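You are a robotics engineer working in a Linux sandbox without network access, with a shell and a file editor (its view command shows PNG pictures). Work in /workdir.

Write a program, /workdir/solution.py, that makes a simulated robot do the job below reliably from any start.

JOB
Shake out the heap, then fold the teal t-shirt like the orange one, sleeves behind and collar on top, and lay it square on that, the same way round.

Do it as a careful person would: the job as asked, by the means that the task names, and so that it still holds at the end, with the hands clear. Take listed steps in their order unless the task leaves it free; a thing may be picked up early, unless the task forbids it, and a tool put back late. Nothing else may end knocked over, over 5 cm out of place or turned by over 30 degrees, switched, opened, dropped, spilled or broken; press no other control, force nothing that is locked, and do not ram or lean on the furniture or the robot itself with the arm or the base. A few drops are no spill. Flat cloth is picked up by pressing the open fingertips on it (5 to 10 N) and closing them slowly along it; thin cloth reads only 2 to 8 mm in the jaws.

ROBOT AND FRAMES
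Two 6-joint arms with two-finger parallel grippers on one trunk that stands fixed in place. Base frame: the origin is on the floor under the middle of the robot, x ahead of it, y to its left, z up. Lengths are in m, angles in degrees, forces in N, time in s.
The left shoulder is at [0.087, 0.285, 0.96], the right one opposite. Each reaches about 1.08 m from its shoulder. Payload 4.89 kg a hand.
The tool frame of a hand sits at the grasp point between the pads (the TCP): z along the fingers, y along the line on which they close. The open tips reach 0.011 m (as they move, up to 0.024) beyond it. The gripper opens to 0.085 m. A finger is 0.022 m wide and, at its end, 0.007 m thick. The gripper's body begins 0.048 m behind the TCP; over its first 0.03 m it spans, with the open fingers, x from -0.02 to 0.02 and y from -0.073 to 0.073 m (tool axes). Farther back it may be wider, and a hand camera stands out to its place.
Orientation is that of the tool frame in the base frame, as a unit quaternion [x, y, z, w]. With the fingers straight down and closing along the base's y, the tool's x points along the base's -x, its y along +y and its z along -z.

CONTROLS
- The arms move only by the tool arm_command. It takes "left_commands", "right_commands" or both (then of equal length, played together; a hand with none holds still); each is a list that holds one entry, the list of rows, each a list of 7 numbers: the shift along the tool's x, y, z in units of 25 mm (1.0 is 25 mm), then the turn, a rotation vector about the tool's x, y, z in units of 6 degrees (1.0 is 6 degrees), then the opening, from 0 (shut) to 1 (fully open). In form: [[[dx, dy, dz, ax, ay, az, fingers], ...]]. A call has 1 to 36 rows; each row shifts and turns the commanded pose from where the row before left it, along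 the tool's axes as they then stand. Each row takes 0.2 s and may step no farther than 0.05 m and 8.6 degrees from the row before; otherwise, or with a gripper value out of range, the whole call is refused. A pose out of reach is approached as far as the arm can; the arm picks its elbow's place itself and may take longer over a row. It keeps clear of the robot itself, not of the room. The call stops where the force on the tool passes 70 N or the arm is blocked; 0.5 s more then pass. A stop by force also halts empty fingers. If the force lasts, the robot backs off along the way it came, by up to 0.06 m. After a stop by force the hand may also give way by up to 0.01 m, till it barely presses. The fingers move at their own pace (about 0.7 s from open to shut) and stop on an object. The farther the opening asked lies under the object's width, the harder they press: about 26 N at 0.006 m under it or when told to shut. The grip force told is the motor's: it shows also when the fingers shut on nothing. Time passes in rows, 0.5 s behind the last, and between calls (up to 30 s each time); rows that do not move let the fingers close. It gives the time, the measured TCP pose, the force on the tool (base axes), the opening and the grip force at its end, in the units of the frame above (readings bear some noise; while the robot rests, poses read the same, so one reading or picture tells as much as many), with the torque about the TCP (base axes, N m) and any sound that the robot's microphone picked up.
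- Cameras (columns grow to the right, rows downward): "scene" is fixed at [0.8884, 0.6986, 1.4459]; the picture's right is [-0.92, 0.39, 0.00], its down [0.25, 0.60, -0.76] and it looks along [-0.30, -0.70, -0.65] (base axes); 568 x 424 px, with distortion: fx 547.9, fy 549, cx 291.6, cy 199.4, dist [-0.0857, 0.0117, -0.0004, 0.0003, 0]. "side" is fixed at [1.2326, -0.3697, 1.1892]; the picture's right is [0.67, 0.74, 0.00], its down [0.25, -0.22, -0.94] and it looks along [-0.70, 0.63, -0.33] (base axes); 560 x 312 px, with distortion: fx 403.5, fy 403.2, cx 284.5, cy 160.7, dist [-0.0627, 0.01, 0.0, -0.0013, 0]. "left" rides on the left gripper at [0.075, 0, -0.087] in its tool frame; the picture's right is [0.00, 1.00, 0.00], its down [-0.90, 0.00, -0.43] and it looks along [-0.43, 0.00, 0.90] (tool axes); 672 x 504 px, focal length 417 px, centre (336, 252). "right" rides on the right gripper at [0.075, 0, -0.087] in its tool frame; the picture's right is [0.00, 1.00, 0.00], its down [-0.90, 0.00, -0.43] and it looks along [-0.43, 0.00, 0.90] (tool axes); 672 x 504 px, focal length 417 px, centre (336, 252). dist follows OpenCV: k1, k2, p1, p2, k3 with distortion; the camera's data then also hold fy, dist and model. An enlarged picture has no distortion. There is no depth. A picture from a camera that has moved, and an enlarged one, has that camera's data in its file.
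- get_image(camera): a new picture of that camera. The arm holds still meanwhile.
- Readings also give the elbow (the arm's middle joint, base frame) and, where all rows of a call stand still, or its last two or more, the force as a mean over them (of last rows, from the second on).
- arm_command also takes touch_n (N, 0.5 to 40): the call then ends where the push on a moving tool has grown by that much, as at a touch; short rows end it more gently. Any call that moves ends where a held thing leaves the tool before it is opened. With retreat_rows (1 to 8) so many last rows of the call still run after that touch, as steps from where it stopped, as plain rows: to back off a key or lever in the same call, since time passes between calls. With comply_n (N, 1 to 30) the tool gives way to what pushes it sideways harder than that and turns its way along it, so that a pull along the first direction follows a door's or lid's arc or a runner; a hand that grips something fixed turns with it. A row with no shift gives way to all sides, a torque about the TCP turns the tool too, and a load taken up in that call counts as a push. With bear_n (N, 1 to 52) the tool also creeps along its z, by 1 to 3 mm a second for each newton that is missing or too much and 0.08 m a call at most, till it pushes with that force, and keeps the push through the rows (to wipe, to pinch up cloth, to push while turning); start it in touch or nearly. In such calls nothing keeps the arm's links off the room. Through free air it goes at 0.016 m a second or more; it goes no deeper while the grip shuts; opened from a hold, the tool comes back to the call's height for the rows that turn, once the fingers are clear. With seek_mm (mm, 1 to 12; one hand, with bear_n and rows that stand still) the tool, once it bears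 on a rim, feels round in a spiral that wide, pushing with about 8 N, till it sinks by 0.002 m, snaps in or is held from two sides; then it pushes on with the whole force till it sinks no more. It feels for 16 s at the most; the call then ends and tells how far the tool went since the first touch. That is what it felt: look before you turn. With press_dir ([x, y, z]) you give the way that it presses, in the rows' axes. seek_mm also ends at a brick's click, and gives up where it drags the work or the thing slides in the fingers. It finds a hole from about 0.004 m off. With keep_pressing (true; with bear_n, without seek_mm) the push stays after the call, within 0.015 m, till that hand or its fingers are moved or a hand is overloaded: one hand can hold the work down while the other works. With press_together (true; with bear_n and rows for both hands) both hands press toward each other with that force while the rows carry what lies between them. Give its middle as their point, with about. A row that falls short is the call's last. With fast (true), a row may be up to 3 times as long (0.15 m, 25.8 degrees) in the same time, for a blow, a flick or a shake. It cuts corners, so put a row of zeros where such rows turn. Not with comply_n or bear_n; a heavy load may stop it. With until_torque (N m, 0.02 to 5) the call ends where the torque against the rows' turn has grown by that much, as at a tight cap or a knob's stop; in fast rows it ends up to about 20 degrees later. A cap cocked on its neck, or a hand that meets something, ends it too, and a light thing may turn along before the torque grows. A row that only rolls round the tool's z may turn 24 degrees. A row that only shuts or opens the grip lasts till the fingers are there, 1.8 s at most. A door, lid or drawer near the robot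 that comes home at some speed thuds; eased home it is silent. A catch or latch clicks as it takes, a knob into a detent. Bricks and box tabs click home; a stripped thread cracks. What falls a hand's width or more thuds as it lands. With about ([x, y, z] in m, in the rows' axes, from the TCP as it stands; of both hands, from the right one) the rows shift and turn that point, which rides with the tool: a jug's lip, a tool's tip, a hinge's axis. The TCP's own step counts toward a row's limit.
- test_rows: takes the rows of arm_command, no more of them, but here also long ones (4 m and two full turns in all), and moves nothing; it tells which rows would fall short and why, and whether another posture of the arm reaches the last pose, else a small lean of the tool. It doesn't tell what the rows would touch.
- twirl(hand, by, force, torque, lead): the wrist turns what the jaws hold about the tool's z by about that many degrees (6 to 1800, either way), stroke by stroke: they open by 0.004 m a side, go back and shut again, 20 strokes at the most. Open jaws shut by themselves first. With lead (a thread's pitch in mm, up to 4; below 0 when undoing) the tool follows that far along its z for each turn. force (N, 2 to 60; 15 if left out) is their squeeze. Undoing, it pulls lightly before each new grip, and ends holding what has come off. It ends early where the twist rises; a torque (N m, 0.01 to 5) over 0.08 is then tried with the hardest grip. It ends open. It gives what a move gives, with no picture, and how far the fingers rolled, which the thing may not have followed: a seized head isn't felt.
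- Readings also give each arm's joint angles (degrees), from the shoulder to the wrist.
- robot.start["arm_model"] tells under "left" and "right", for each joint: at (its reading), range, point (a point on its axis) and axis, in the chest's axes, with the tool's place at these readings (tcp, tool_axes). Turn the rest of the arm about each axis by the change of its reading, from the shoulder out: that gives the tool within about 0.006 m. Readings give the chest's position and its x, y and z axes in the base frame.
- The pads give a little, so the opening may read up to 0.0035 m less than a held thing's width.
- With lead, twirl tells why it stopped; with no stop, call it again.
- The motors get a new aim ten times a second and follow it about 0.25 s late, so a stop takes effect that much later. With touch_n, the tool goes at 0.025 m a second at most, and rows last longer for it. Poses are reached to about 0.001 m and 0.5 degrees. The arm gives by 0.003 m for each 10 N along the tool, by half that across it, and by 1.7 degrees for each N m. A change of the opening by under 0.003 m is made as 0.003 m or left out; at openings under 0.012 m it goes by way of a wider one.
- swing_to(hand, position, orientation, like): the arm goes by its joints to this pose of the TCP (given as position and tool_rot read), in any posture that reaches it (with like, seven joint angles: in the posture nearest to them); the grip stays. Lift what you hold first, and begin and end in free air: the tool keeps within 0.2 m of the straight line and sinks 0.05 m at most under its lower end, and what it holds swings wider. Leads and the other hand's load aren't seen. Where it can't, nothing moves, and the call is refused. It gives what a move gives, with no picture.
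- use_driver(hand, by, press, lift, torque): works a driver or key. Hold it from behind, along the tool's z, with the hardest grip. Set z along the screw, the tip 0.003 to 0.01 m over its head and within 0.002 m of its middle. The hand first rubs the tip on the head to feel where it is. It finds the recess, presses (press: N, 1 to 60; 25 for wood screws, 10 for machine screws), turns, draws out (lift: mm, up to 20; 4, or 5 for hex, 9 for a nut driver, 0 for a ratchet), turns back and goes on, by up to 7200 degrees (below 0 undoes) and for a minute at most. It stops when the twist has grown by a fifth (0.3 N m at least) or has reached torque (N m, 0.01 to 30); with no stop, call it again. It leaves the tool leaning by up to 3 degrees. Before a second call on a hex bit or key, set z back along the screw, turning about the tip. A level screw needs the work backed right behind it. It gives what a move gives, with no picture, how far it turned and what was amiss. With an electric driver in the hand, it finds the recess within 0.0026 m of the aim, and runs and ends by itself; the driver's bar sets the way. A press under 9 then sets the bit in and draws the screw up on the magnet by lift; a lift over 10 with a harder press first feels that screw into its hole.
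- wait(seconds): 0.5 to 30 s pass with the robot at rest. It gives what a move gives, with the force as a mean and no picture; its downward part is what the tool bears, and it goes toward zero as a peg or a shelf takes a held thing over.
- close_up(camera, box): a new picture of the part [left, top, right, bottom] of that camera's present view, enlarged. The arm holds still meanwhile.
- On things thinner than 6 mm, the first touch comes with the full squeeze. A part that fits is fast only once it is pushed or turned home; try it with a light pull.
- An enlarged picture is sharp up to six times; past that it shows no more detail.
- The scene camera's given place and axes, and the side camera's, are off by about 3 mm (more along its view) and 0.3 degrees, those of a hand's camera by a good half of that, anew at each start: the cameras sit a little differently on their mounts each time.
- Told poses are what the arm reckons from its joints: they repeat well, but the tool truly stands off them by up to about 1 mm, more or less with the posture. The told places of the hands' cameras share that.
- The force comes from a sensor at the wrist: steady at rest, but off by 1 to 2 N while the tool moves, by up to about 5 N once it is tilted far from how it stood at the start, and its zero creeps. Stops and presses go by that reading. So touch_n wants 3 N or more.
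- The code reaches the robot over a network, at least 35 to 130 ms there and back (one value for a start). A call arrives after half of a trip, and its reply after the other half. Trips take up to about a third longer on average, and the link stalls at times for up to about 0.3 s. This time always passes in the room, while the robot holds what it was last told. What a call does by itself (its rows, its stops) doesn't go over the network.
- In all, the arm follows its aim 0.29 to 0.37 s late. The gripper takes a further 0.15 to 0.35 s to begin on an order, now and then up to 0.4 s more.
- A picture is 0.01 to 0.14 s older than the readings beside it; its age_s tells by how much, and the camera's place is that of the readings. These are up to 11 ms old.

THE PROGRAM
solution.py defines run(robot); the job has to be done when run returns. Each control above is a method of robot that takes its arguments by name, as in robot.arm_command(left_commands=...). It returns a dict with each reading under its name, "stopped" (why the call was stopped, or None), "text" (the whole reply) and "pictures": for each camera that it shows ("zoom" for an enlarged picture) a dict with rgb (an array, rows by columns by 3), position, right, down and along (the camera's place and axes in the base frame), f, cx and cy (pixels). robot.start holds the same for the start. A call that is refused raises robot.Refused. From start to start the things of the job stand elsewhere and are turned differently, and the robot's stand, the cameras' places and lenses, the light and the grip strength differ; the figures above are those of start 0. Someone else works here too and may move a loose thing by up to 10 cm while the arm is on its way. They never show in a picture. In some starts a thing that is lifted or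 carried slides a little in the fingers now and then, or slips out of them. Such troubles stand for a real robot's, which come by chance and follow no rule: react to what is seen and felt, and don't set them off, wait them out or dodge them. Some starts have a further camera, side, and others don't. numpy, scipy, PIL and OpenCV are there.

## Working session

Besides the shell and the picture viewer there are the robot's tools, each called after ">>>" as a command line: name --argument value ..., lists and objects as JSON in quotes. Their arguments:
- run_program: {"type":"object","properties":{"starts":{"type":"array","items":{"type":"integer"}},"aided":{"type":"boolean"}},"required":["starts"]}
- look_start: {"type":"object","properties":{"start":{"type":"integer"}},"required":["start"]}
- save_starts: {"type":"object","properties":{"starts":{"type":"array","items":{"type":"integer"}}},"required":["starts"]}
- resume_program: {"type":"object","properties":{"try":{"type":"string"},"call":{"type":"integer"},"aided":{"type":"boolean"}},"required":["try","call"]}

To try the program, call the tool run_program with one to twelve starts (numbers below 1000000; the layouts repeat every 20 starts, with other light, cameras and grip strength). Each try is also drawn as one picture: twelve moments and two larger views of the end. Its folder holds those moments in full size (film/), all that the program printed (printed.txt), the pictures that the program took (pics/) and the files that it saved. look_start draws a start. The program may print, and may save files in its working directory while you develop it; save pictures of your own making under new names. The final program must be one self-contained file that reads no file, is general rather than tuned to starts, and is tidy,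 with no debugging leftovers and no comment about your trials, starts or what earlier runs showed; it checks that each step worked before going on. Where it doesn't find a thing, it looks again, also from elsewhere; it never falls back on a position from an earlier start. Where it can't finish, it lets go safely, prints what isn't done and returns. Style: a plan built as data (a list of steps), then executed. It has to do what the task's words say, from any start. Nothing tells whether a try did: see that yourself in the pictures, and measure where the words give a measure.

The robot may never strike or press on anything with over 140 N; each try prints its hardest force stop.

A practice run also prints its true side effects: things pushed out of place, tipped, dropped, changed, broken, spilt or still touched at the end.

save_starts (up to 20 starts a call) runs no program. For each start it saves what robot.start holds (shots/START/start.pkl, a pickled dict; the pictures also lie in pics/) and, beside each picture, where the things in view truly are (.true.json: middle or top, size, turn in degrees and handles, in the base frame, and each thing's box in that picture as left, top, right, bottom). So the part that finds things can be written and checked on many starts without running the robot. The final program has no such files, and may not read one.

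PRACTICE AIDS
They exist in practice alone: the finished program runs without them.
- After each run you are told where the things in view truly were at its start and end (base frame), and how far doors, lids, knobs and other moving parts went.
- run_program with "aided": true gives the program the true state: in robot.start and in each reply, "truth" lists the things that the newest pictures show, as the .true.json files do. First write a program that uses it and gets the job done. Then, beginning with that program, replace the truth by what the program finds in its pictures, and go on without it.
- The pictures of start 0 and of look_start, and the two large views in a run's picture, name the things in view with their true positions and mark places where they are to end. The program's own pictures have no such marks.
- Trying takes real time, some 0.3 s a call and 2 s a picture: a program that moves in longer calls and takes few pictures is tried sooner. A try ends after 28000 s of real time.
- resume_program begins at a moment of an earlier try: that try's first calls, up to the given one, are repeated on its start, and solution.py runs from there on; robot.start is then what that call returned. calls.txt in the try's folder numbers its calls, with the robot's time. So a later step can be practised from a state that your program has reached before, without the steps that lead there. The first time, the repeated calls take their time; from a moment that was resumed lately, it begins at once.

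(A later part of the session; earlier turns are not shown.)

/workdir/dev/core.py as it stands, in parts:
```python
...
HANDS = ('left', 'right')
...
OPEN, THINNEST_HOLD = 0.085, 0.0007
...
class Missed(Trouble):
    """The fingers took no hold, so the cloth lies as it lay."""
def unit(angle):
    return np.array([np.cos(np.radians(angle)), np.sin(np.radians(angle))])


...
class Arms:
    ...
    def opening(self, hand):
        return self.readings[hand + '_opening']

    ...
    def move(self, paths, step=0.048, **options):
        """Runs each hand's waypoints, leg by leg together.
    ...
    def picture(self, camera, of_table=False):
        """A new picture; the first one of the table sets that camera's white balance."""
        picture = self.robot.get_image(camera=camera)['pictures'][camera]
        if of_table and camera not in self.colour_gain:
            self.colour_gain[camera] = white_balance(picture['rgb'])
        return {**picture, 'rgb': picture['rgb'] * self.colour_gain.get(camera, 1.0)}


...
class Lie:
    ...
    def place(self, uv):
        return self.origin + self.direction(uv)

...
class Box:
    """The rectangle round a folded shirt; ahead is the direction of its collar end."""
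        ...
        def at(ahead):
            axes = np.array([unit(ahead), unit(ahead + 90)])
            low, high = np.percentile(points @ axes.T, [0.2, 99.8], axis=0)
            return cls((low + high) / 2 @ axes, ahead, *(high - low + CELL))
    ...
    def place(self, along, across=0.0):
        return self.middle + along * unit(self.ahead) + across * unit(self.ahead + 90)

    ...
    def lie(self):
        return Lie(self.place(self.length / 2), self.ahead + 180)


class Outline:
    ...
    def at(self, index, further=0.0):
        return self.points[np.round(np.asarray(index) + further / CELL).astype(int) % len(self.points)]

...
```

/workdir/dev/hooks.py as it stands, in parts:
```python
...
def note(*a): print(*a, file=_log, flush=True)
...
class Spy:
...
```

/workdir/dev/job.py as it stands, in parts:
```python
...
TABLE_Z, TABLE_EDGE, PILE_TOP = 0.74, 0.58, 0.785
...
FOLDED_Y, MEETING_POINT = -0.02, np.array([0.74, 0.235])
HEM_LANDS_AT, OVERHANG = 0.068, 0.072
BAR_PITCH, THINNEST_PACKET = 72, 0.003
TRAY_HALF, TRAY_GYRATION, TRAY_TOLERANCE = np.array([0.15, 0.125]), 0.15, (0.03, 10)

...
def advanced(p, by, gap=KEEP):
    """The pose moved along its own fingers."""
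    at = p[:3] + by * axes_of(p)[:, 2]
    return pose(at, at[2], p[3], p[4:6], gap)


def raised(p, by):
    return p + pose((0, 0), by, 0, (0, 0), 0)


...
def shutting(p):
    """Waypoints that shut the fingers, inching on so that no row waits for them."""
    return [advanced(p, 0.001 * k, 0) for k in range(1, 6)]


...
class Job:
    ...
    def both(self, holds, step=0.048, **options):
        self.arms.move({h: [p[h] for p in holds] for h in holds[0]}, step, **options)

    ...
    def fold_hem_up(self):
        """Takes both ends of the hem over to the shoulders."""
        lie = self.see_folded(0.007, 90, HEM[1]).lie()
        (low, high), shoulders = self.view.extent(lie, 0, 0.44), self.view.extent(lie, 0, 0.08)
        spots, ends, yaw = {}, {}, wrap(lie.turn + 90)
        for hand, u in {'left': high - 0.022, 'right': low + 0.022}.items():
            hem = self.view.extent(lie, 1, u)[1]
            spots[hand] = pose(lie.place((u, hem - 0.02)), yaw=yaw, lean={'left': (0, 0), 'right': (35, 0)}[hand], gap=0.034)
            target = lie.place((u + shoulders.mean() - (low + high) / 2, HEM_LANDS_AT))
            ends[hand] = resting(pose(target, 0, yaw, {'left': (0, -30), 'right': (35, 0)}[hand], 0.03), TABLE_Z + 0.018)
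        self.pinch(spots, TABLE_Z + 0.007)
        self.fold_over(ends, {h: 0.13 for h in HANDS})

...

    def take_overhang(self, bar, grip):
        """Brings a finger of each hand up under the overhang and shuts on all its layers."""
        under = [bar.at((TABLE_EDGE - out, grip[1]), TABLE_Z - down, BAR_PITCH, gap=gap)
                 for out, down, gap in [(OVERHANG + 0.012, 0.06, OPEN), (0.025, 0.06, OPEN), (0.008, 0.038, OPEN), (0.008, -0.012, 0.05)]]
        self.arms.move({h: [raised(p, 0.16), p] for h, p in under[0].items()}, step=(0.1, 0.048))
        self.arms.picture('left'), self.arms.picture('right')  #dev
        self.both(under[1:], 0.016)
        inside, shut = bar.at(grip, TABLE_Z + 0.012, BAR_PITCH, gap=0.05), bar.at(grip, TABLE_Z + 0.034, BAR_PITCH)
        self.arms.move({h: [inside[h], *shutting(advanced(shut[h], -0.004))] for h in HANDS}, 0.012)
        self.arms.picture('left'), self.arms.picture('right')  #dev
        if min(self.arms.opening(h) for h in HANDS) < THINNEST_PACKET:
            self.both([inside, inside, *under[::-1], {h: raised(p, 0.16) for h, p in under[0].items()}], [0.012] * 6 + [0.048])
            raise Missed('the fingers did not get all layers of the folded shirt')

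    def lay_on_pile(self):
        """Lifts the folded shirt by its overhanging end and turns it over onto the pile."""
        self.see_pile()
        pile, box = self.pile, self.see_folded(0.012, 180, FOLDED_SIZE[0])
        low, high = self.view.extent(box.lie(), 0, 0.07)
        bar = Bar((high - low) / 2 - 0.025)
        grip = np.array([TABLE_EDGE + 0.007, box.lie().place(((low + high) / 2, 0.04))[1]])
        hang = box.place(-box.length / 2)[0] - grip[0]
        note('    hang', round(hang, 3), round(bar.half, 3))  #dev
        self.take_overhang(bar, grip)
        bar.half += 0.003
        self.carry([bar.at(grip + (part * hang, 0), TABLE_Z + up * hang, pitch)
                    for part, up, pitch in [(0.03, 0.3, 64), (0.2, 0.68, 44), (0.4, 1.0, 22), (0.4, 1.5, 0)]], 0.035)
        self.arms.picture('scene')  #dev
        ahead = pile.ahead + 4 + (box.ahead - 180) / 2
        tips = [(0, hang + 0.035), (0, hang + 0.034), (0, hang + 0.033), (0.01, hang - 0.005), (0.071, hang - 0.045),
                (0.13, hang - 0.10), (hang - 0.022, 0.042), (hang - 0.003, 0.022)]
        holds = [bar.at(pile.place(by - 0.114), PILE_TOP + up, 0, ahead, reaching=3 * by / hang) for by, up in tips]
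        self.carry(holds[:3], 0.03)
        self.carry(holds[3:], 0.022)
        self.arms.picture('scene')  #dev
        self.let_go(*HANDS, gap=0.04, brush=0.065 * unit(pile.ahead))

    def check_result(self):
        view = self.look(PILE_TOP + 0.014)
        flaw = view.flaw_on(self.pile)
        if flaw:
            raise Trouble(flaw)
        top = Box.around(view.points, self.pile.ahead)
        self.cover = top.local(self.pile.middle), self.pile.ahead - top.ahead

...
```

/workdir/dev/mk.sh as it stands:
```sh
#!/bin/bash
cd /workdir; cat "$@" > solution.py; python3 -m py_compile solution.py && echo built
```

View /workdir/mine/m.png

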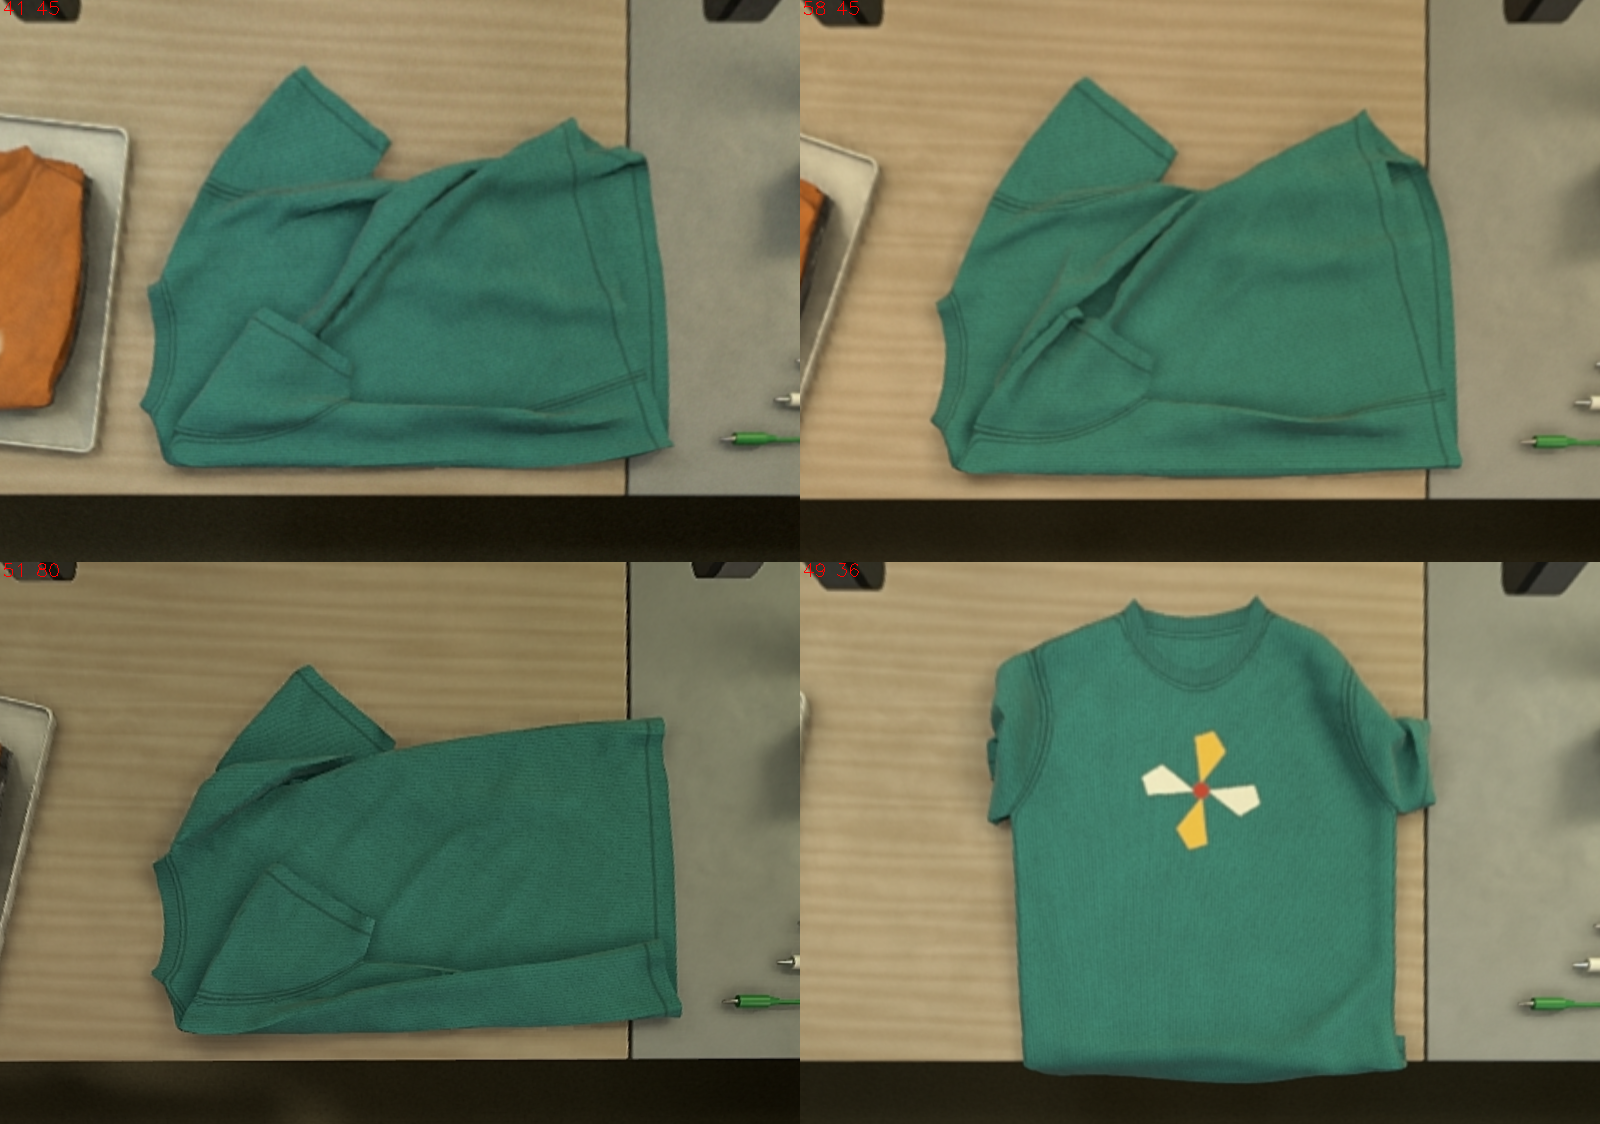

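```bash
cd /workdir; cat > /tmp/w.py <<'E'
import glob,re
for f in sorted(glob.glob('runs/02[0-4]_start*/log.txt')):
    L=open(f).read().split('\n')
    for i,l in enumerate(L):
        if re.search(r'carry.both \| L (6[0-1]\d),3\d\d,7[78]\d .* R 6[12]\d,',l) and 'draw_out.let_go' in L[i+1]:
            # find the pinch before
            j=max(k for k in range(i) if '.pinch |' in L[k])
            o=re.findall(r'o([\d.]+) F',L[j]); o2=re.findall(r'o([\d.]+) F',l)
            nxt=' '.join(x.strip()[:60] for x in L[i+4:i+8] if x.startswith('    f') or 'TROUBLE' in x)
            print(f[5:17],o,o2,re.findall(r'F(\S+)',L[j]),nxt[:170])
E
python3 /tmp/w.py
```

```text
023_start20/ ['3.6', '4.8'] ['3.6', '4.4'] ['0,1,6', '0,-2,8'] fit ([0.702, 0.378], -89, 1) 0.7 area 0.138 print 0 flat 0.8 [0.491 0.005 0.008] folds [0.105 0.1   0.099] Lie(origin=array([0.70209414, 0.37
023_start21/ ['4.0', '4.0'] ['3.6', '4.0'] ['-1,1,7', '0,-1,7'] fit ([0.733, 0.378], -99, 1) 12.0 area 0.138 print 0 flat 0.1 [0.48  0.003 0.007] folds [0.117 0.118 0.108] Lie(origin=array([0.73322454, 0.37
023_start23/ ['5.5', '3.6'] ['3.6', '3.1'] ['1,2,6', '0,-2,7'] fit ([0.708, 0.384], -90, 1) 0.9 area 0.139 print 0 flat 0.6 [0.49  0.003 0.006] folds [0.107 0.101 0.103] Lie(origin=array([0.70811227, 0.38
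023_start25/ ['3.2', '3.2'] ['3.2', '3.2'] ['-1,2,7', '0,-2,8'] fit ([0.716, 0.381], -94, 1) 9.6 area 0.142 print 0 flat 0.0 [0.482 0.003 0.003] folds [0.112 0.114 0.113] Lie(origin=array([0.71611888, 0.38
023_start26/ ['3.2', '4.0'] ['3.2', '4.0'] ['-1,2,8', '0,-3,7'] fit ([0.701, 0.378], -93, 1) 3.0 area 0.134 print 0 flat 0.1 [0.479 0.003 0.005] folds [0.101 0.102 0.103] Lie(origin=array([0.70061011, 0.37
023_start28/ ['6.8', '3.6'] ['3.6', '3.6'] ['-1,2,8', '-1,-2,7'] fit None none area 0.124 print 0 TROUBLE Trouble('no sleeve lies free')
023_start28/ ['3.6', '8.5'] ['3.6', '3.6'] ['-1,2,8', '0,-3,7'] fit ([0.716, 0.377], -92, 1) 2.0 area 0.14 print 0 flat 0.4 [0.487 0.004 0.006] folds [0.114 0.11  0.102] Lie(origin=array([0.7164275 , 0.37
023_start30/ ['3.5', '6.4'] ['3.5', '3.5'] ['-1,1,7', '-2,-2,7'] fit ([0.699, 0.374], -92, 1) 0.3 area 0.135 print 0 flat 1.2 [0.475 0.007 0.009] folds [0.104 0.104 0.105] Lie(origin=array([0.699319  , 0.37
023_start32/ ['3.2', '3.6'] ['3.2', '3.6'] ['0,1,7', '1,-1,6'] fit ([0.711, 0.369], -92, 1) 4.1 area 0.138 print 0 flat 1.7 [0.481 0.004 0.007] folds [0.112 0.107 0.102] Lie(origin=array([0.71071456, 0.36
023_start34/ ['3.1', '7.3'] ['3.1', '3.1'] ['0,2,7', '0,-2,7'] fit ([0.704, 0.379], -90, 1) 0.1 area 0.138 print 0 flat 0.6 [0.483 0.002 0.002] folds [0.103 0.095 0.091] Lie(origin=array([0.7044275 , 0.37
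023_start36/ ['3.2', '3.2'] ['3.2', '3.2'] ['1,2,6', '0,-2,7'] fit ([0.719, 0.386], -92, 1) 0.4 area 0.139 print 0 flat 0.7 [0.487 0.004 0.006] folds [0.109 0.103 0.099] Lie(origin=array([0.7194149 , 0.38
024_start41/ ['3.6', '2.8'] ['3.6', '2.4'] ['0,2,6', '0,-2,7'] fit ([0.721, 0.384], -95, 1) 0.8 area 0.139 print 0 flat 9.0 [0.465 0.012 0.016] TROUBLE Trouble('the shirt does not lie flat on its chest')
024_start41/ ['3.6', '3.6'] ['3.6', '3.6'] ['0,2,7', '-1,0,7'] fit ([0.724, 0.383], -92, 1) 5.8 area 0.143 print 0 flat 0.1 [0.483 0.004 0.007] folds [0.114 0.117 0.116] Lie(origin=array([0.72447532, 0.38
024_start42/ ['3.7', '3.1'] ['3.1', '3.1'] ['0,1,6', '0,-2,6'] fit ([0.713, 0.379], -93, 1) 10.7 area 0.139 print 0 flat 0.2 [0.477 0.003 0.003] folds [0.114 0.111 0.106] Lie(origin=array([0.7132553 , 0.37
024_start44/ ['6.7', '3.5'] ['3.2', '3.5'] ['0,1,6', '0,-2,7'] fit ([0.701, 0.388], -90, 1) 0.9 area 0.137 print 0 flat 0.9 [0.493 0.007 0.01 ] folds [0.098 0.103 0.106] Lie(origin=array([0.70066797, 0.38
024_start45/ ['3.2', '3.6'] ['3.2', '3.2'] ['-1,2,8', '0,-1,6'] fit ([0.707, 0.39], -94, 1) 2.7 area 0.136 print 0 flat 0.1 [0.478 0.003 0.003] folds [0.103 0.103 0.102] Lie(origin=array([0.7065088 , 0.39
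024_start47/ ['3.6', '3.6'] ['3.6', '3.2'] ['0,2,8', '-1,-2,7'] fit ([0.709, 0.387], -91, 1) 3.9 area 0.139 print 0 flat 0.1 [0.482 0.002 0.006] folds [0.11  0.113 0.111] Lie(origin=array([0.70882138, 0.38
024_start49/ ['6.7', '3.6'] ['3.6', '3.1'] ['0,1,6', '-2,-1,8'] fit ([0.706, 0.389], -94, 1) 2.7 area 0.135 print 0 flat -0.0 [0.478 0.003 0.003] folds [0.105 0.1   0.099] Lie(origin=array([0.7060454 , 0.38
024_start50/ ['3.5', '3.5'] ['3.5', '3.5'] ['-1,2,7', '0,-1,7'] fit ([0.706, 0.385], -93, 1) 1.3 area 0.137 print 0 flat 0.4 [0.487 0.004 0.004] folds [0.104 0.098 0.098] Lie(origin=array([0.70595557, 0.38
024_start51/ ['3.1', '3.6'] ['2.9', '3.1'] ['0,2,7', '-1,-2,8'] fit None none area 0.13 print 0 TROUBLE Trouble('the far sleeve does not lie free') fit None none area 0.13 print 0
024_start51/ ['3.1', '3.1'] ['3.1', '3.1'] ['-1,1,7', '0,-1,7'] fit ([0.708, 0.391], -88, 1) 1.6 area 0.144 print 0 flat 0.7 [0.489 0.003 0.004] folds [0.11  0.111 0.115] Lie(origin=array([0.70798365, 0.39
024_start53/ ['3.2', '6.7'] ['3.2', '4.1'] ['-2,1,7', '0,-2,7'] fit ([0.716, 0.366], -94, 1) 3.0 area 0.137 print 0 flat 0.3 [0.482 0.004 0.006] folds [0.108 0.108 0.1  ] Lie(origin=array([0.71560901, 0.36
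024_start55/ ['3.5', '3.8'] ['3.5', '3.8'] ['1,1,8', '-1,-2,7'] fit ([0.709, 0.389], -92, 1) 3.3 area 0.138 print 0 flat 0.7 [0.482 0.003 0.006] folds [0.106 0.1   0.097] Lie(origin=array([0.70923097, 0.38
024_start58/ ['3.5', '8.4'] ['3.5', '2.4'] ['-1,3,8', '-1,-2,7'] fit ([0.706, 0.394], -94, 1) 0.8 area 0.139 print 0 flat 9.0 [0.437 0.044 0.046] TROUBLE Trouble('the shirt does not lie flat on its chest')
024_start58/ ['3.5', '8.4'] ['3.5', '3.2'] ['1,2,6', '0,-1,7'] fit ([0.711, 0.385], -91, 1) 0.7 area 0.138 print 0 flat 0.8 [0.479 0.006 0.006] folds [0.109 0.105 0.099] Lie(origin=array([0.71106914, 0.38
024_start59/ ['3.6', '5.6'] ['3.2', '3.2'] ['0,2,8', '1,-2,6'] fit ([0.705, 0.377], -91, 1) 0.2 area 0.136 print 0 flat 0.5 [0.479 0.003 0.003] folds [0.108 0.105 0.103] Lie(origin=array([0.70548421, 0.37
```

```bash
cd /workdir; cat mine/r.py; python3 mine/r.py 024 see_folded:-3,see_folded:-1,check_result:-1 2 47 58 44 50 53 55; for s in 47 58 44 50 53 55; do echo == $s; grep -E "box|hang|result|take_overhang \|" runs/024_start$s/log.txt | tail -9 | cut -c1-160; done
```

```text
"""rows: start; columns: hem-up packet, at the edge, result on the pile"""
import sys,glob,re; sys.path.insert(0,'dev'); import geo,cv2,numpy as np
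G={'note':lambda *a:None}; exec(open('dev/core.py').read(),G)
run=sys.argv[1]; pats=sys.argv[2].split(','); per=int(sys.argv[3]); cells=[]
res=.00125 if per*len(pats)>5 else .001
for s in sys.argv[4:]:
    fs=sorted(glob.glob(f'runs/{run}_start{s}/c*look_left.png')); row=[]
    for pat in pats:
        name,i=pat.split(':'); sel=[f for f in fs if name in f]; n=int(.32/res)
        try: f=sel[int(i)]
        except IndexError: row.append(np.zeros((n,n,3),'u1')); continue
        p=geo.load(f); z=.797 if 'result' in f or 'pile' in name else .75
        v=G['View'](p,G['teal_pixels'],z); c=np.round((v.points.min(0)+v.points.max(0))/2,3)
        im=geo.ortho(p,z,c[0]-.16,c[0]+.16,c[1]-.16,c[1]+.16,res)[:n,:n,::-1].astype('f4')
        im=np.clip(im*125/np.median(im[n//3:2*n//3,n//3:2*n//3,1]),0,255).astype('u1'); im=cv2.resize(im,(n,n))
        cv2.putText(im,s+' '+f.split('/')[-1][1:4],(2,12),0,.45,(0,0,255),1); row.append(im)
    cells.append(np.hstack(row))
while len(cells)%per: cells.append(cells[0]*0)
cv2.imwrite('mine/m.png',np.vstack([np.hstack(cells[i:i+per]) for i in range(0,len(cells),per)]))
== 47
109 lay_on_pile.take_overhang PIC left 
110 lay_on_pile.take_overhang PIC right 
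111 276.5/3026 take_overhang.both | L 562,68,782 o49.2 F-2,2,-1 | R 562,-99,782 o50.4 F-3,-2,0 
112 278.9/3057 lay_on_pile.take_overhang | L 566,68,782 o6.8 F-3,2,-1 | R 565,-100,781 o3.6 F-4,-2,1 
113 lay_on_pile.take_overhang PIC left 
114 lay_on_pile.take_overhang PIC right 
121 293.8/3227 check_result.look | L 656,162,1315 o85.3 F1,0,-1 | R 550,-199,1001 o85.3 F0,0,0 
122 check_result.look PIC left 
    result [-0.005, 0.004, -1.0, 0.239, 0.212, 0.961, 989.0, 0.105] [[0.124, 0.101], [0.114, 0.11]]
== 58
118 lay_on_pile.take_overhang PIC left 
119 lay_on_pile.take_overhang PIC right 
120 298.6/3161 take_overhang.both | L 562,75,782 o50.4 F2,0,5 | R 562,-89,782 o50.0 F-2,-2,-2 
121 301.7/3208 lay_on_pile.take_overhang | L 566,75,781 o4.9 F2,0,5 | R 566,-89,781 o3.8 F-2,-2,-2 
122 lay_on_pile.take_overhang PIC left 
123 lay_on_pile.take_overhang PIC right 
130 316.2/3372 check_result.look | L 656,160,1316 o85.1 F0,1,1 | R 550,-201,998 o85.1 F0,0,-1 
131 check_result.look PIC left 
    result [-0.011, 0.001, 2.5, 0.232, 0.214, 0.964, 1022.0, 0.105] [[0.129, 0.107], [0.105, 0.106]]
== 44
74 lay_on_pile.take_overhang PIC left 
75 lay_on_pile.take_overhang PIC right 
76 178.7/1987 take_overhang.both | L 562,70,781 o49.9 F0,0,0 | R 562,-84,781 o50.6 F2,2,0 
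77 181.1/2033 lay_on_pile.take_overhang | L 565,72,781 o7.0 F-1,0,1 | R 565,-84,782 o6.7 F2,2,1 
78 lay_on_pile.take_overhang PIC left 
79 lay_on_pile.take_overhang PIC right 
86 196.3/2505 check_result.look | L 655,159,1316 o85.1 F0,0,0 | R 552,-201,998 o85.1 F0,0,0 
87 check_result.look PIC left 
    result [-0.007, -0.0, 2.0, 0.232, 0.202, 0.982, 981.0, 0.111] [[0.123, 0.102], [0.109, 0.101]]
== 50
74 lay_on_pile.take_overhang PIC left 
75 lay_on_pile.take_overhang PIC right 
76 177.9/1898 take_overhang.both | L 562,68,782 o49.9 F-2,-2,1 | R 562,-92,781 o49.9 F-1,-1,-6 
77 180.2/1936 lay_on_pile.take_overhang | L 566,70,782 o7.7 F-3,-1,1 | R 566,-94,781 o6.4 F-1,-1,-5 
78 lay_on_pile.take_overhang PIC left 
79 lay_on_pile.take_overhang PIC right 
86 195.6/2381 check_result.look | L 655,158,1314 o85.1 F0,0,0 | R 552,-200,999 o84.7 F0,0,0 
87 check_result.look PIC left 
    result [0.002, 0.004, -2.0, 0.239, 0.211, 0.948, 1035.0, 0.114] [[0.114, 0.103], [0.12, 0.108]]
== 53
83 lay_on_pile.take_overhang PIC left 
84 lay_on_pile.take_overhang PIC right 
85 216.5/2456 take_overhang.both | L 561,74,782 o49.9 F-1,-1,-2 | R 561,-92,782 o48.1 F-5,-2,1 
86 219.6/2520 lay_on_pile.take_overhang | L 566,76,781 o8.4 F-1,0,-1 | R 566,-93,781 o6.1 F-5,-1,1 
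87 lay_on_pile.take_overhang PIC left 
88 lay_on_pile.take_overhang PIC right 
95 234.9/2727 check_result.look | L 654,159,1314 o84.7 F0,0,0 | R 549,-200,999 o84.7 F0,0,-1 
96 check_result.look PIC left 
    result [0.001, -0.001, -1.5, 0.24, 0.214, 0.957, 933.0, 0.112] [[0.116, 0.107], [0.122, 0.106]]
== 55
83 lay_on_pile.take_overhang PIC left 
84 lay_on_pile.take_overhang PIC right 
85 211.4/2353 take_overhang.both | L 562,69,782 o49.6 F1,-2,2 | R 561,-90,782 o50.6 F-1,-1,2 
86 214.4/2454 lay_on_pile.take_overhang | L 565,69,781 o7.7 F0,-1,2 | R 566,-90,781 o6.1 F0,-1,3 
87 lay_on_pile.take_overhang PIC left 
88 lay_on_pile.take_overhang PIC right 
95 228.8/2683 check_result.look | L 656,158,1315 o85.1 F0,-1,0 | R 549,-199,1000 o85.1 F0,1,0 
96 check_result.look PIC left 
    result [-0.008, -0.004, 1.0, 0.236, 0.2, 0.986, 960.0, 0.119] [[0.126, 0.104], [0.109, 0.095]]
```

View /workdir/mine/m.png

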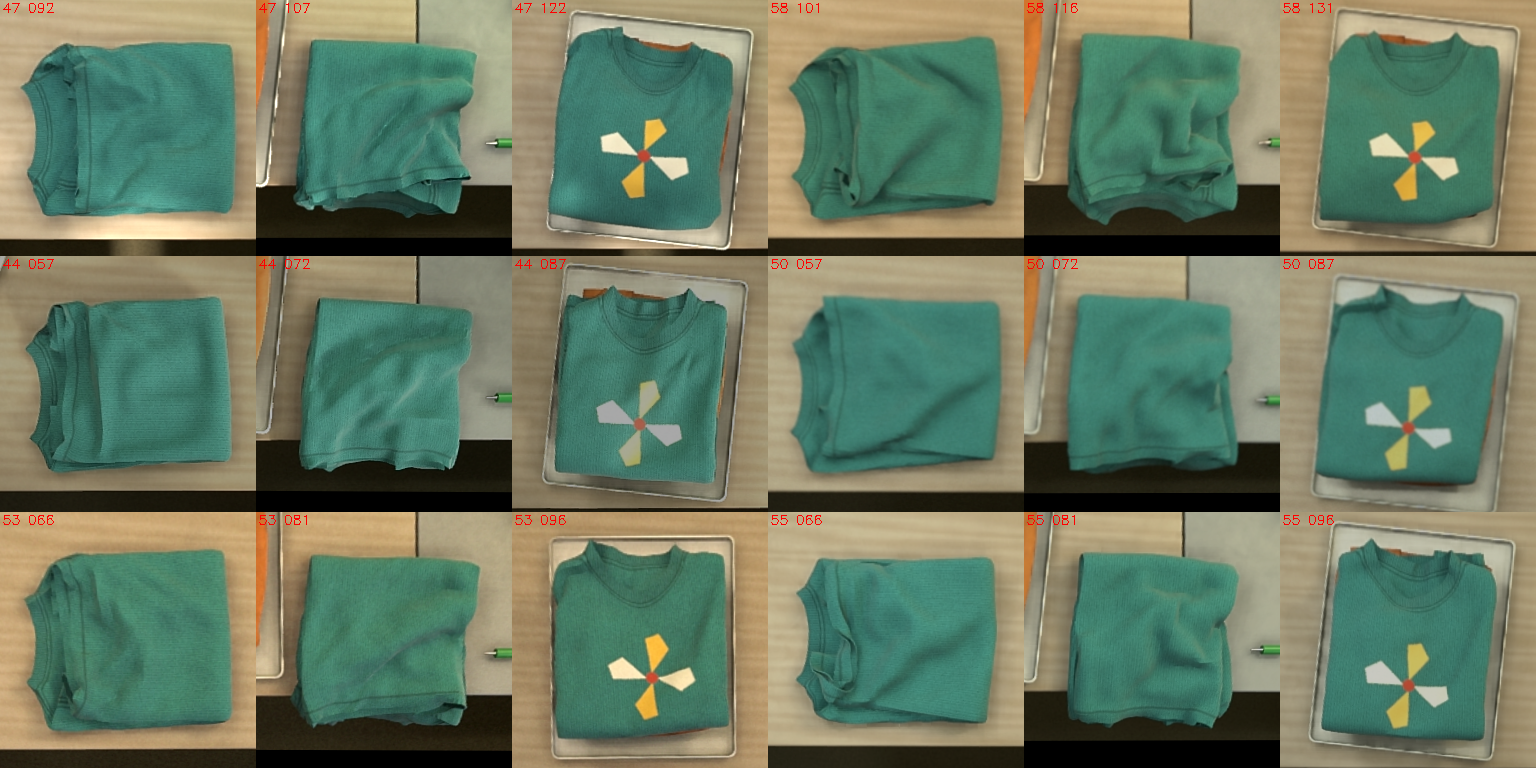

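```bash
cd /workdir; cp dev/core.py dev/core_024.py; cp dev/job.py dev/job_024.py
python3 - <<'E'
p='dev/job.py'; s=open(p).read()
def rep(a,b):
    global s
    assert s.count(a)==1,(s.count(a),a)
    s=s.replace(a,b)
rep("""HEM_LANDS_AT, OVERHANG = 0.068, 0.072
BAR_PITCH, THINNEST_PACKET = 72, 0.003
""","""HEM_LANDS_AT, OVERHANG = {'left': 0.068, 'right': 0.058}, 0.072
BAR_PITCH, GRIP_DEPTHS, THINNEST_PACKET = 72, (0.011, 0.024), 0.0041
""")
rep("(low + high) / 2, HEM_LANDS_AT))","(low + high) / 2, HEM_LANDS_AT[hand]))")
a=s.index("    def take_overhang"); b=s.index("    def lay_on_pile")
s=s[:a]+'''    def take_overhang(self, bar, y):
        """Brings a finger of each hand up under the overhang and shuts on all its layers; returns how far in."""
        under = [bar.at((TABLE_EDGE - out, y), TABLE_Z - down, BAR_PITCH, gap=gap)
                 for out, down, gap in [(OVERHANG + 0.012, 0.06, OPEN), (0.025, 0.06, OPEN), (0.008, 0.038, OPEN), (0.008, -0.012, 0.05)]]
        above = {h: raised(p, 0.16) for h, p in under[0].items()}
        self.both([above, under[0]], (0.1, 0.048))
        self.both(under[1:], 0.016)
        for depth in GRIP_DEPTHS:
            inside = bar.at((TABLE_EDGE + depth, y), TABLE_Z + 0.012, BAR_PITCH, gap=0.05)
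            shut = bar.at((TABLE_EDGE + depth, y), TABLE_Z + 0.034, BAR_PITCH)
            self.arms.move({h: [inside[h], *shutting(advanced(shut[h], -0.004))] for h in HANDS}, 0.012)
            self.arms.picture('left'), self.arms.picture('right')  #dev
            if min(self.arms.opening(h) for h in HANDS) >= THINNEST_PACKET:
                return depth
            self.both([inside, inside], 0.012)
        self.both([*under[::-1], above], [0.012] * 4 + [0.048])
        raise Missed('the fingers did not get all layers of the folded shirt')

'''+s[b:]
rep("""        grip = np.array([TABLE_EDGE + 0.007, box.lie().place(((low + high) / 2, 0.04))[1]])
        hang = box.place(-box.length / 2)[0] - grip[0]
        note('    hang', round(hang, 3), round(bar.half, 3))  #dev
        self.take_overhang(bar, grip)
""","""        y = box.lie().place(((low + high) / 2, 0.04))[1]
        depth = self.take_overhang(bar, y)
        grip = np.array([TABLE_EDGE + depth, y])
        hang = box.place(-box.length / 2)[0] - grip[0]
        note('    hang', round(hang, 3), round(bar.half, 3))  #dev
""")
rep("pile.place(by - 0.114)","pile.place(by - 0.107)")
rep("brush=0.065 * unit(pile.ahead)","brush=(0.058 + depth) * unit(pile.ahead)")
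open(p,'w').write(s)
E
ls dev/e*.py; for s in 47 58; do grep -n -E "pile|box|hang" runs/024_start$s/log.txt | cut -c1-130 | sed -n '1,3p;$!d'; grep -B8 -A3 "hang 0" runs/024_start$s/log.txt | cut -c1-130; done; head -3 runs/024_start47/calls.txt | cut -c1-200; sed -n 100,108p runs/024_start47/calls.txt | cut -c1-150
```

```text
dev/e1.py
dev/e10.py
dev/e11.py
dev/e11p.py
dev/e12.py
dev/e13.py
dev/e2.py
dev/e3.py
dev/e4.py
dev/e5.py
dev/e6.py
dev/e7.py
dev/e8.py
dev/e9.py
1:1 1.6/2 see_pile.look | L 655,560,1315 o85.3 F0,0,0 | R 550,-200,1000 o85.3 F1,0,0 
2:2 see_pile.look PIC left 
3:    pile [0.783, 0.624, -26.555, 0.043] 640
103 266.5/2980 fetch_pile.push_tray | L 710,404,892 o85.3 F0,0,0 | R 550,-201,1000 o85.3 F-1,0,0 
104 269.3/2984 see_pile.look | L 656,161,1315 o85.3 F0,0,0 | R 550,-198,999 o85.3 F-1,0,0 
105 see_pile.look PIC left 
    pile [0.732, 0.234, -5.467, 0.044] 408
106 see_pile.look PIC left 
    pile [0.732, 0.234, -5.811, 0.043] 404
107 see_folded.look PIC left 
    box [0.651, -0.02, 174.5, 0.214, 0.209, 0.944]
    hang 0.171 0.08
108 273.1/2992 lay_on_pile.take_overhang | L 499,67,724 o85.3 F-3,2,-1 | R 500,-98,723 o85.3 F-3,-3,1 
109 lay_on_pile.take_overhang PIC left 
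110 lay_on_pile.take_overhang PIC right 
1:1 1.5/2 see_pile.look | L 656,559,1315 o85.1 F-1,0,0 | R 550,-200,1000 o85.1 F0,0,0 
2:2 see_pile.look PIC left 
3:    pile [0.78, 0.611, -18.869, 0.044] 802
112 288.3/3118 fetch_pile.push_tray | L 728,403,894 o85.1 F0,1,0 | R 550,-200,1000 o85.1 F0,0,0 
113 291.1/3121 see_pile.look | L 657,161,1316 o85.1 F1,1,0 | R 550,-199,1000 o85.1 F0,0,0 
114 see_pile.look PIC left 
    pile [0.737, 0.237, -5.379, 0.044] 690
115 see_pile.look PIC left 
    pile [0.737, 0.237, -5.967, 0.044] 694
116 see_folded.look PIC left 
    box [0.648, -0.011, 178.0, 0.231, 0.209, 0.906]
    hang 0.176 0.077
117 295.1/3130 lay_on_pile.take_overhang | L 500,72,734 o85.1 F2,0,5 | R 497,-86,734 o85.1 F-2,-2,0 
    short 0.011 : the arm would meet the other arm; short by 0.01 m and 0.0 degrees) / left joints allow a turn about the tool's z
118 lay_on_pile.take_overhang PIC left 
1 1.6 s arm_command
2 1.7 s get_image
3 4.3 s arm_command
100 255.5 s get_image
101 257.6 s arm_command
102 260.4 s arm_command
103 266.5 s arm_command
104 269.3 s arm_command
105 269.4 s get_image
106 269.5 s get_image
107 269.7 s get_image
108 273.1 s arm_command
```

```bash
cd /workdir; cat > dev/e14.py <<'E'

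def run(robot):
    robot = Spy(robot)
    try:
        job = Job(robot); job.pile = Box(MEETING_POINT, -5)
        job.lay_on_pile(); job.check_result()
    except Exception: note(traceback.format_exc())
E
dev/mk.sh dev/core.py dev/job.py dev/hooks.py dev/e14.py
```

```text
built
```

>>> resume_program --try "024_start47" --call 104

```text
start 47: the program ran to its end; ended at 290 s after 13 calls; force stops 0; side effects: te tray was pushed out of place; picture: runs/025_start47/film.png
truly, at the start (base frame, m): teal t-shirt middle [0.799, 0.24, 0.775], its own corners (two of the hem, then the upper outer ends) [[0.718, 0.245, 0.742], [0.794, 0.263, 0.741], [0.816, 0.142, 0.741], [0.738, 0.313, 0.744]], the middle of its top edge [0.89, 0.187, 0.741], 17% lying open; green lead plug middle [0.633, -0.169, 0.746], turned -1.0 degrees; white lead plug middle [0.669, -0.219, 0.746], turned -1.0 degrees; red lead plug middle [0.705, -0.239, 0.746], turned -1.0 degrees; blue lead plug middle [0.777, -0.269, 0.746], turned -1.0 degrees; black lead plug middle [0.741, -0.329, 0.746], turned -1.0 degrees
truly, at the end (base frame, m): teal t-shirt middle [0.664, -0.009, 0.752], its own corners (two of the hem, then the upper outer ends) [[0.568, 0.055, 0.752], [0.595, -0.061, 0.761], [0.617, 0.046, 0.745], [0.604, -0.027, 0.756]], the middle of its top edge [0.558, -0.002, 0.708], 25% lying open; green lead plug middle [0.633, -0.169, 0.746], turned -1.0 degrees; white lead plug middle [0.669, -0.219, 0.746], turned -1.0 degrees; red lead plug middle [0.705, -0.239, 0.746], turned -1.0 degrees; folded orange t-shirt middle [0.736, 0.239, 0.775], turned -96.0 degrees; folded grey t-shirt middle [0.74, 0.243, 0.754], turned -97.0 degrees; laundry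 tray middle [0.74, 0.239, 0.746], turned -96.0 degrees; blue lead plug middle [0.777, -0.269, 0.746], turned -1.0 degrees; black lead plug middle [0.741, -0.329, 0.746], turned -1.0 degrees
```

```bash
cd /workdir; cat runs/025_start47/log.txt | cut -c1-220; ls runs/025_start47
```

```text
1 see_pile.look PIC left 
    pile [0.732, 0.233, -6.113, 0.044] 412
2 see_folded.look PIC left 
    box [0.652, -0.02, 175.0, 0.213, 0.209, 0.945]
3 273.0/7 take_overhang.both | L 499,66,724 o85.3 F-3,2,-1 | R 500,-96,724 o85.3 F-4,-3,1 
4 276.2/31 take_overhang.both | L 562,67,782 o48.0 F-2,2,-1 | R 562,-97,781 o50.4 F-3,-3,0 
5 279.5/65 lay_on_pile.take_overhang | L 569,69,781 o7.2 F-3,1,-1 | R 570,-98,782 o3.6 F-4,-2,1 
6 lay_on_pile.take_overhang PIC left 
7 lay_on_pile.take_overhang PIC right 
8 281.5/82 take_overhang.both | L 581,67,782 o49.6 F-3,1,-1 | R 580,-98,781 o49.6 F-4,-3,1 
9 283.8/102 lay_on_pile.take_overhang | L 582,68,781 o7.2 F-3,2,-1 | R 583,-98,781 o4.0 F-4,-3,0 
10 lay_on_pile.take_overhang PIC left 
11 lay_on_pile.take_overhang PIC right 
12 285.8/121 take_overhang.both | L 593,68,781 o50.4 F-3,1,-1 | R 594,-96,782 o49.6 F-4,-2,1 
13 290.4/143 take_overhang.both | L 501,66,885 o85.3 F-2,1,-1 | R 497,-95,884 o85.3 F-3,-3,0 
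Traceback (most recent call last):
  File "solution.py", line 1137, in run
    job.lay_on_pile(); job.check_result()
    ~~~~~~~~~~~~~~~^^
  File "solution.py", line 1002, in lay_on_pile
    depth = self.take_overhang(bar, y)
  File "solution.py", line 993, in take_overhang
    raise Missed('the fingers did not get all layers of the folded shirt')
<run_path>.Missed: the fingers did not get all layers of the folded shirt

c001_see_pile.look_left.json
c001_see_pile.look_left.png
c002_see_folded.look_left.json
c002_see_folded.look_left.png
c006_lay_on_pile.take_overhang_left.json
c006_lay_on_pile.take_overhang_left.png
c007_lay_on_pile.take_overhang_right.json
c007_lay_on_pile.take_overhang_right.png
c010_lay_on_pile.take_overhang_left.json
c010_lay_on_pile.take_overhang_left.png
c011_lay_on_pile.take_overhang_right.json
c011_lay_on_pile.take_overhang_right.png
calls.txt
film
film.png
log.txt
pics
printed.txt
solution.py
```

```bash
cd /workdir; python3 - <<'E'
import cv2,glob,numpy as np
d='runs/025_start47/'
fs=[glob.glob(d+f'c{n:03d}*.png')[0] for n in (6,7,10,11)]
ims=[cv2.imread(f) for f in fs]
cv2.imwrite('mine/m.png',np.vstack([np.hstack(ims[:2]),np.hstack(ims[2:])]))
E
ls runs/025_start47/film
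```

```text
00_0s.png
01_20s.png
02_32s.png
03_56s.png
04_82s.png
05_106s.png
06_120s.png
07_147s.png
08_176s.png
09_208s.png
10_248s.png
11_290s.png
```

View /workdir/mine/m.png

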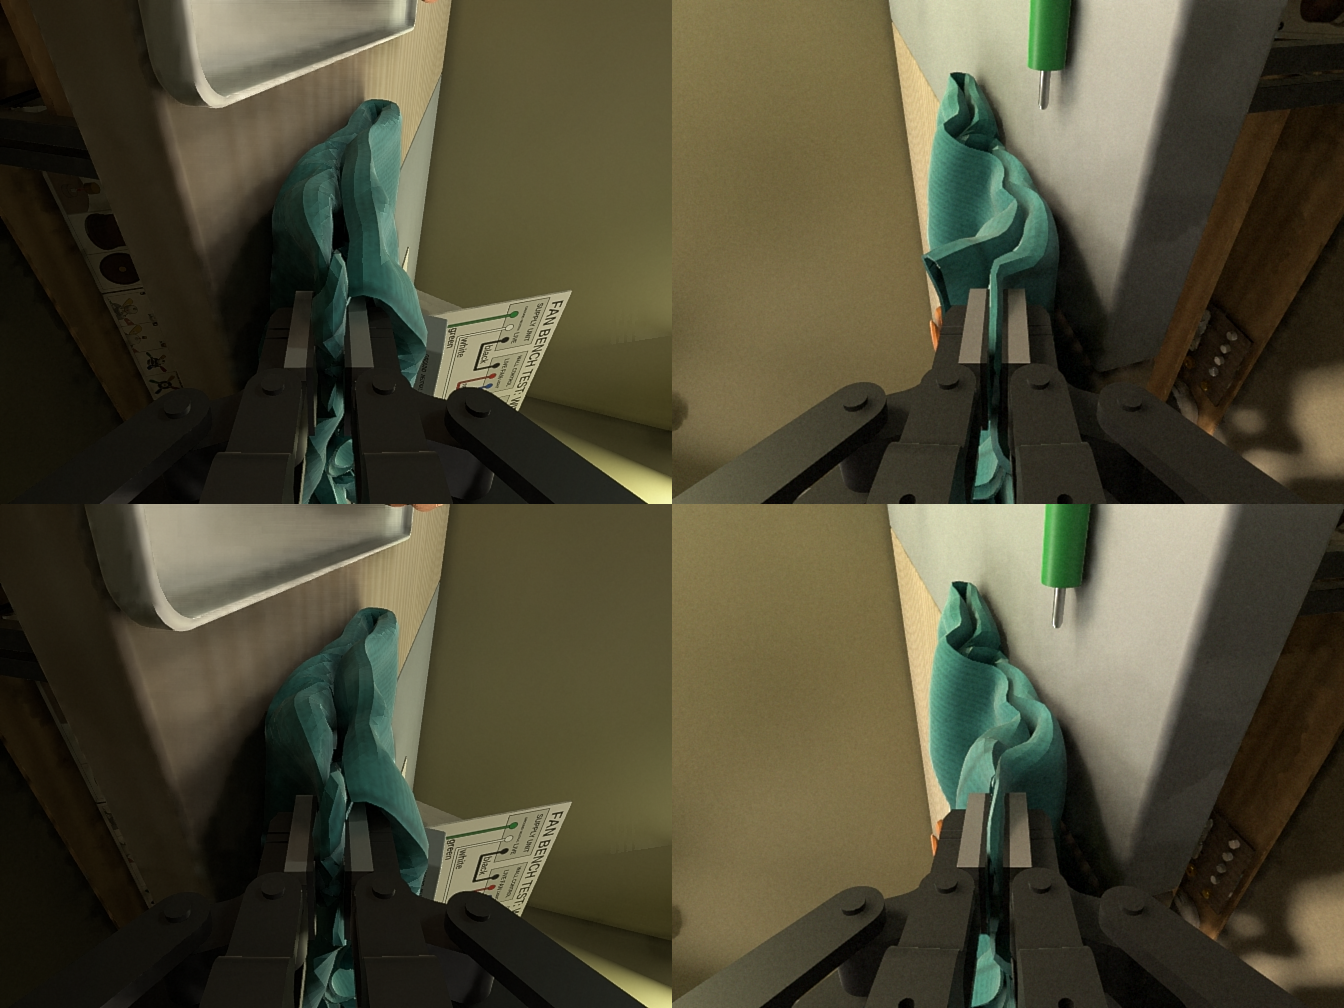

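View /workdir/runs/025_start47/film.png

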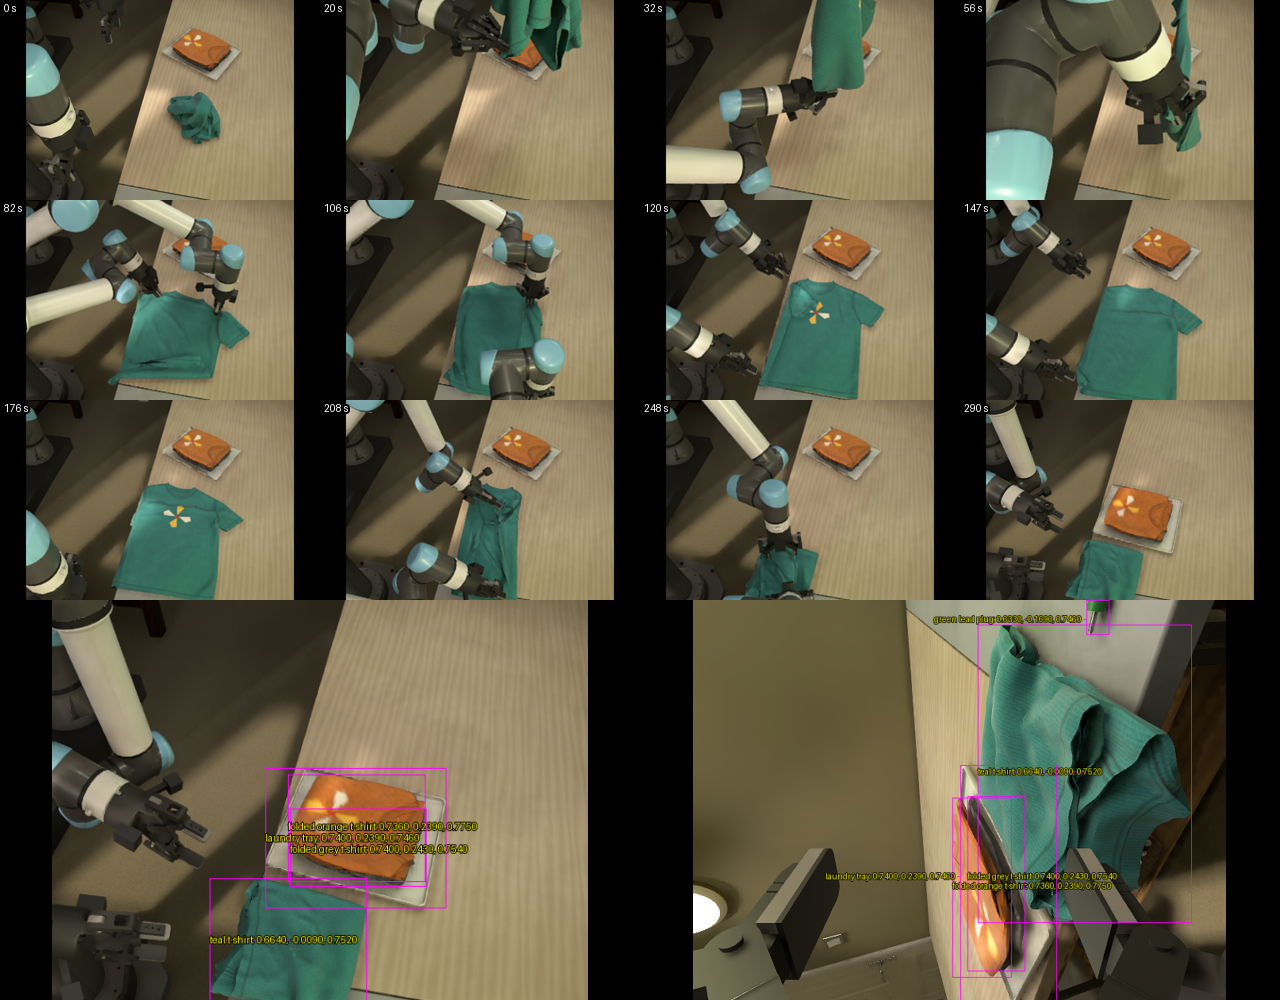

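```bash
cd /workdir; python3 - <<'E'
import cv2,glob,numpy as np
rows=[]
for s in (41,42,44,45,47,49,50,51,53,55,58,59):
    fs=sorted(glob.glob(f'runs/024_start{s}/c*take_overhang_*.png'))[-4:]
    ims=[]
    for i,f in enumerate(fs):
        im=cv2.imread(f)
        im=im[60:440,170:500] if i>1 else im[60:504,140:530]
        im=cv2.resize(im,(200,230)).astype('f4'); im=(255*(im/255)**.7).astype('u1')
        cv2.putText(im,f'{s}{f[-9:-4]}',(2,12),0,.45,(0,0,255),1); ims.append(im)
    rows.append(np.hstack(ims))
cv2.imwrite('mine/m.png',np.vstack([np.hstack(rows[i:i+2]) for i in range(0,12,2)]))
E
```

```text
(no output)
```

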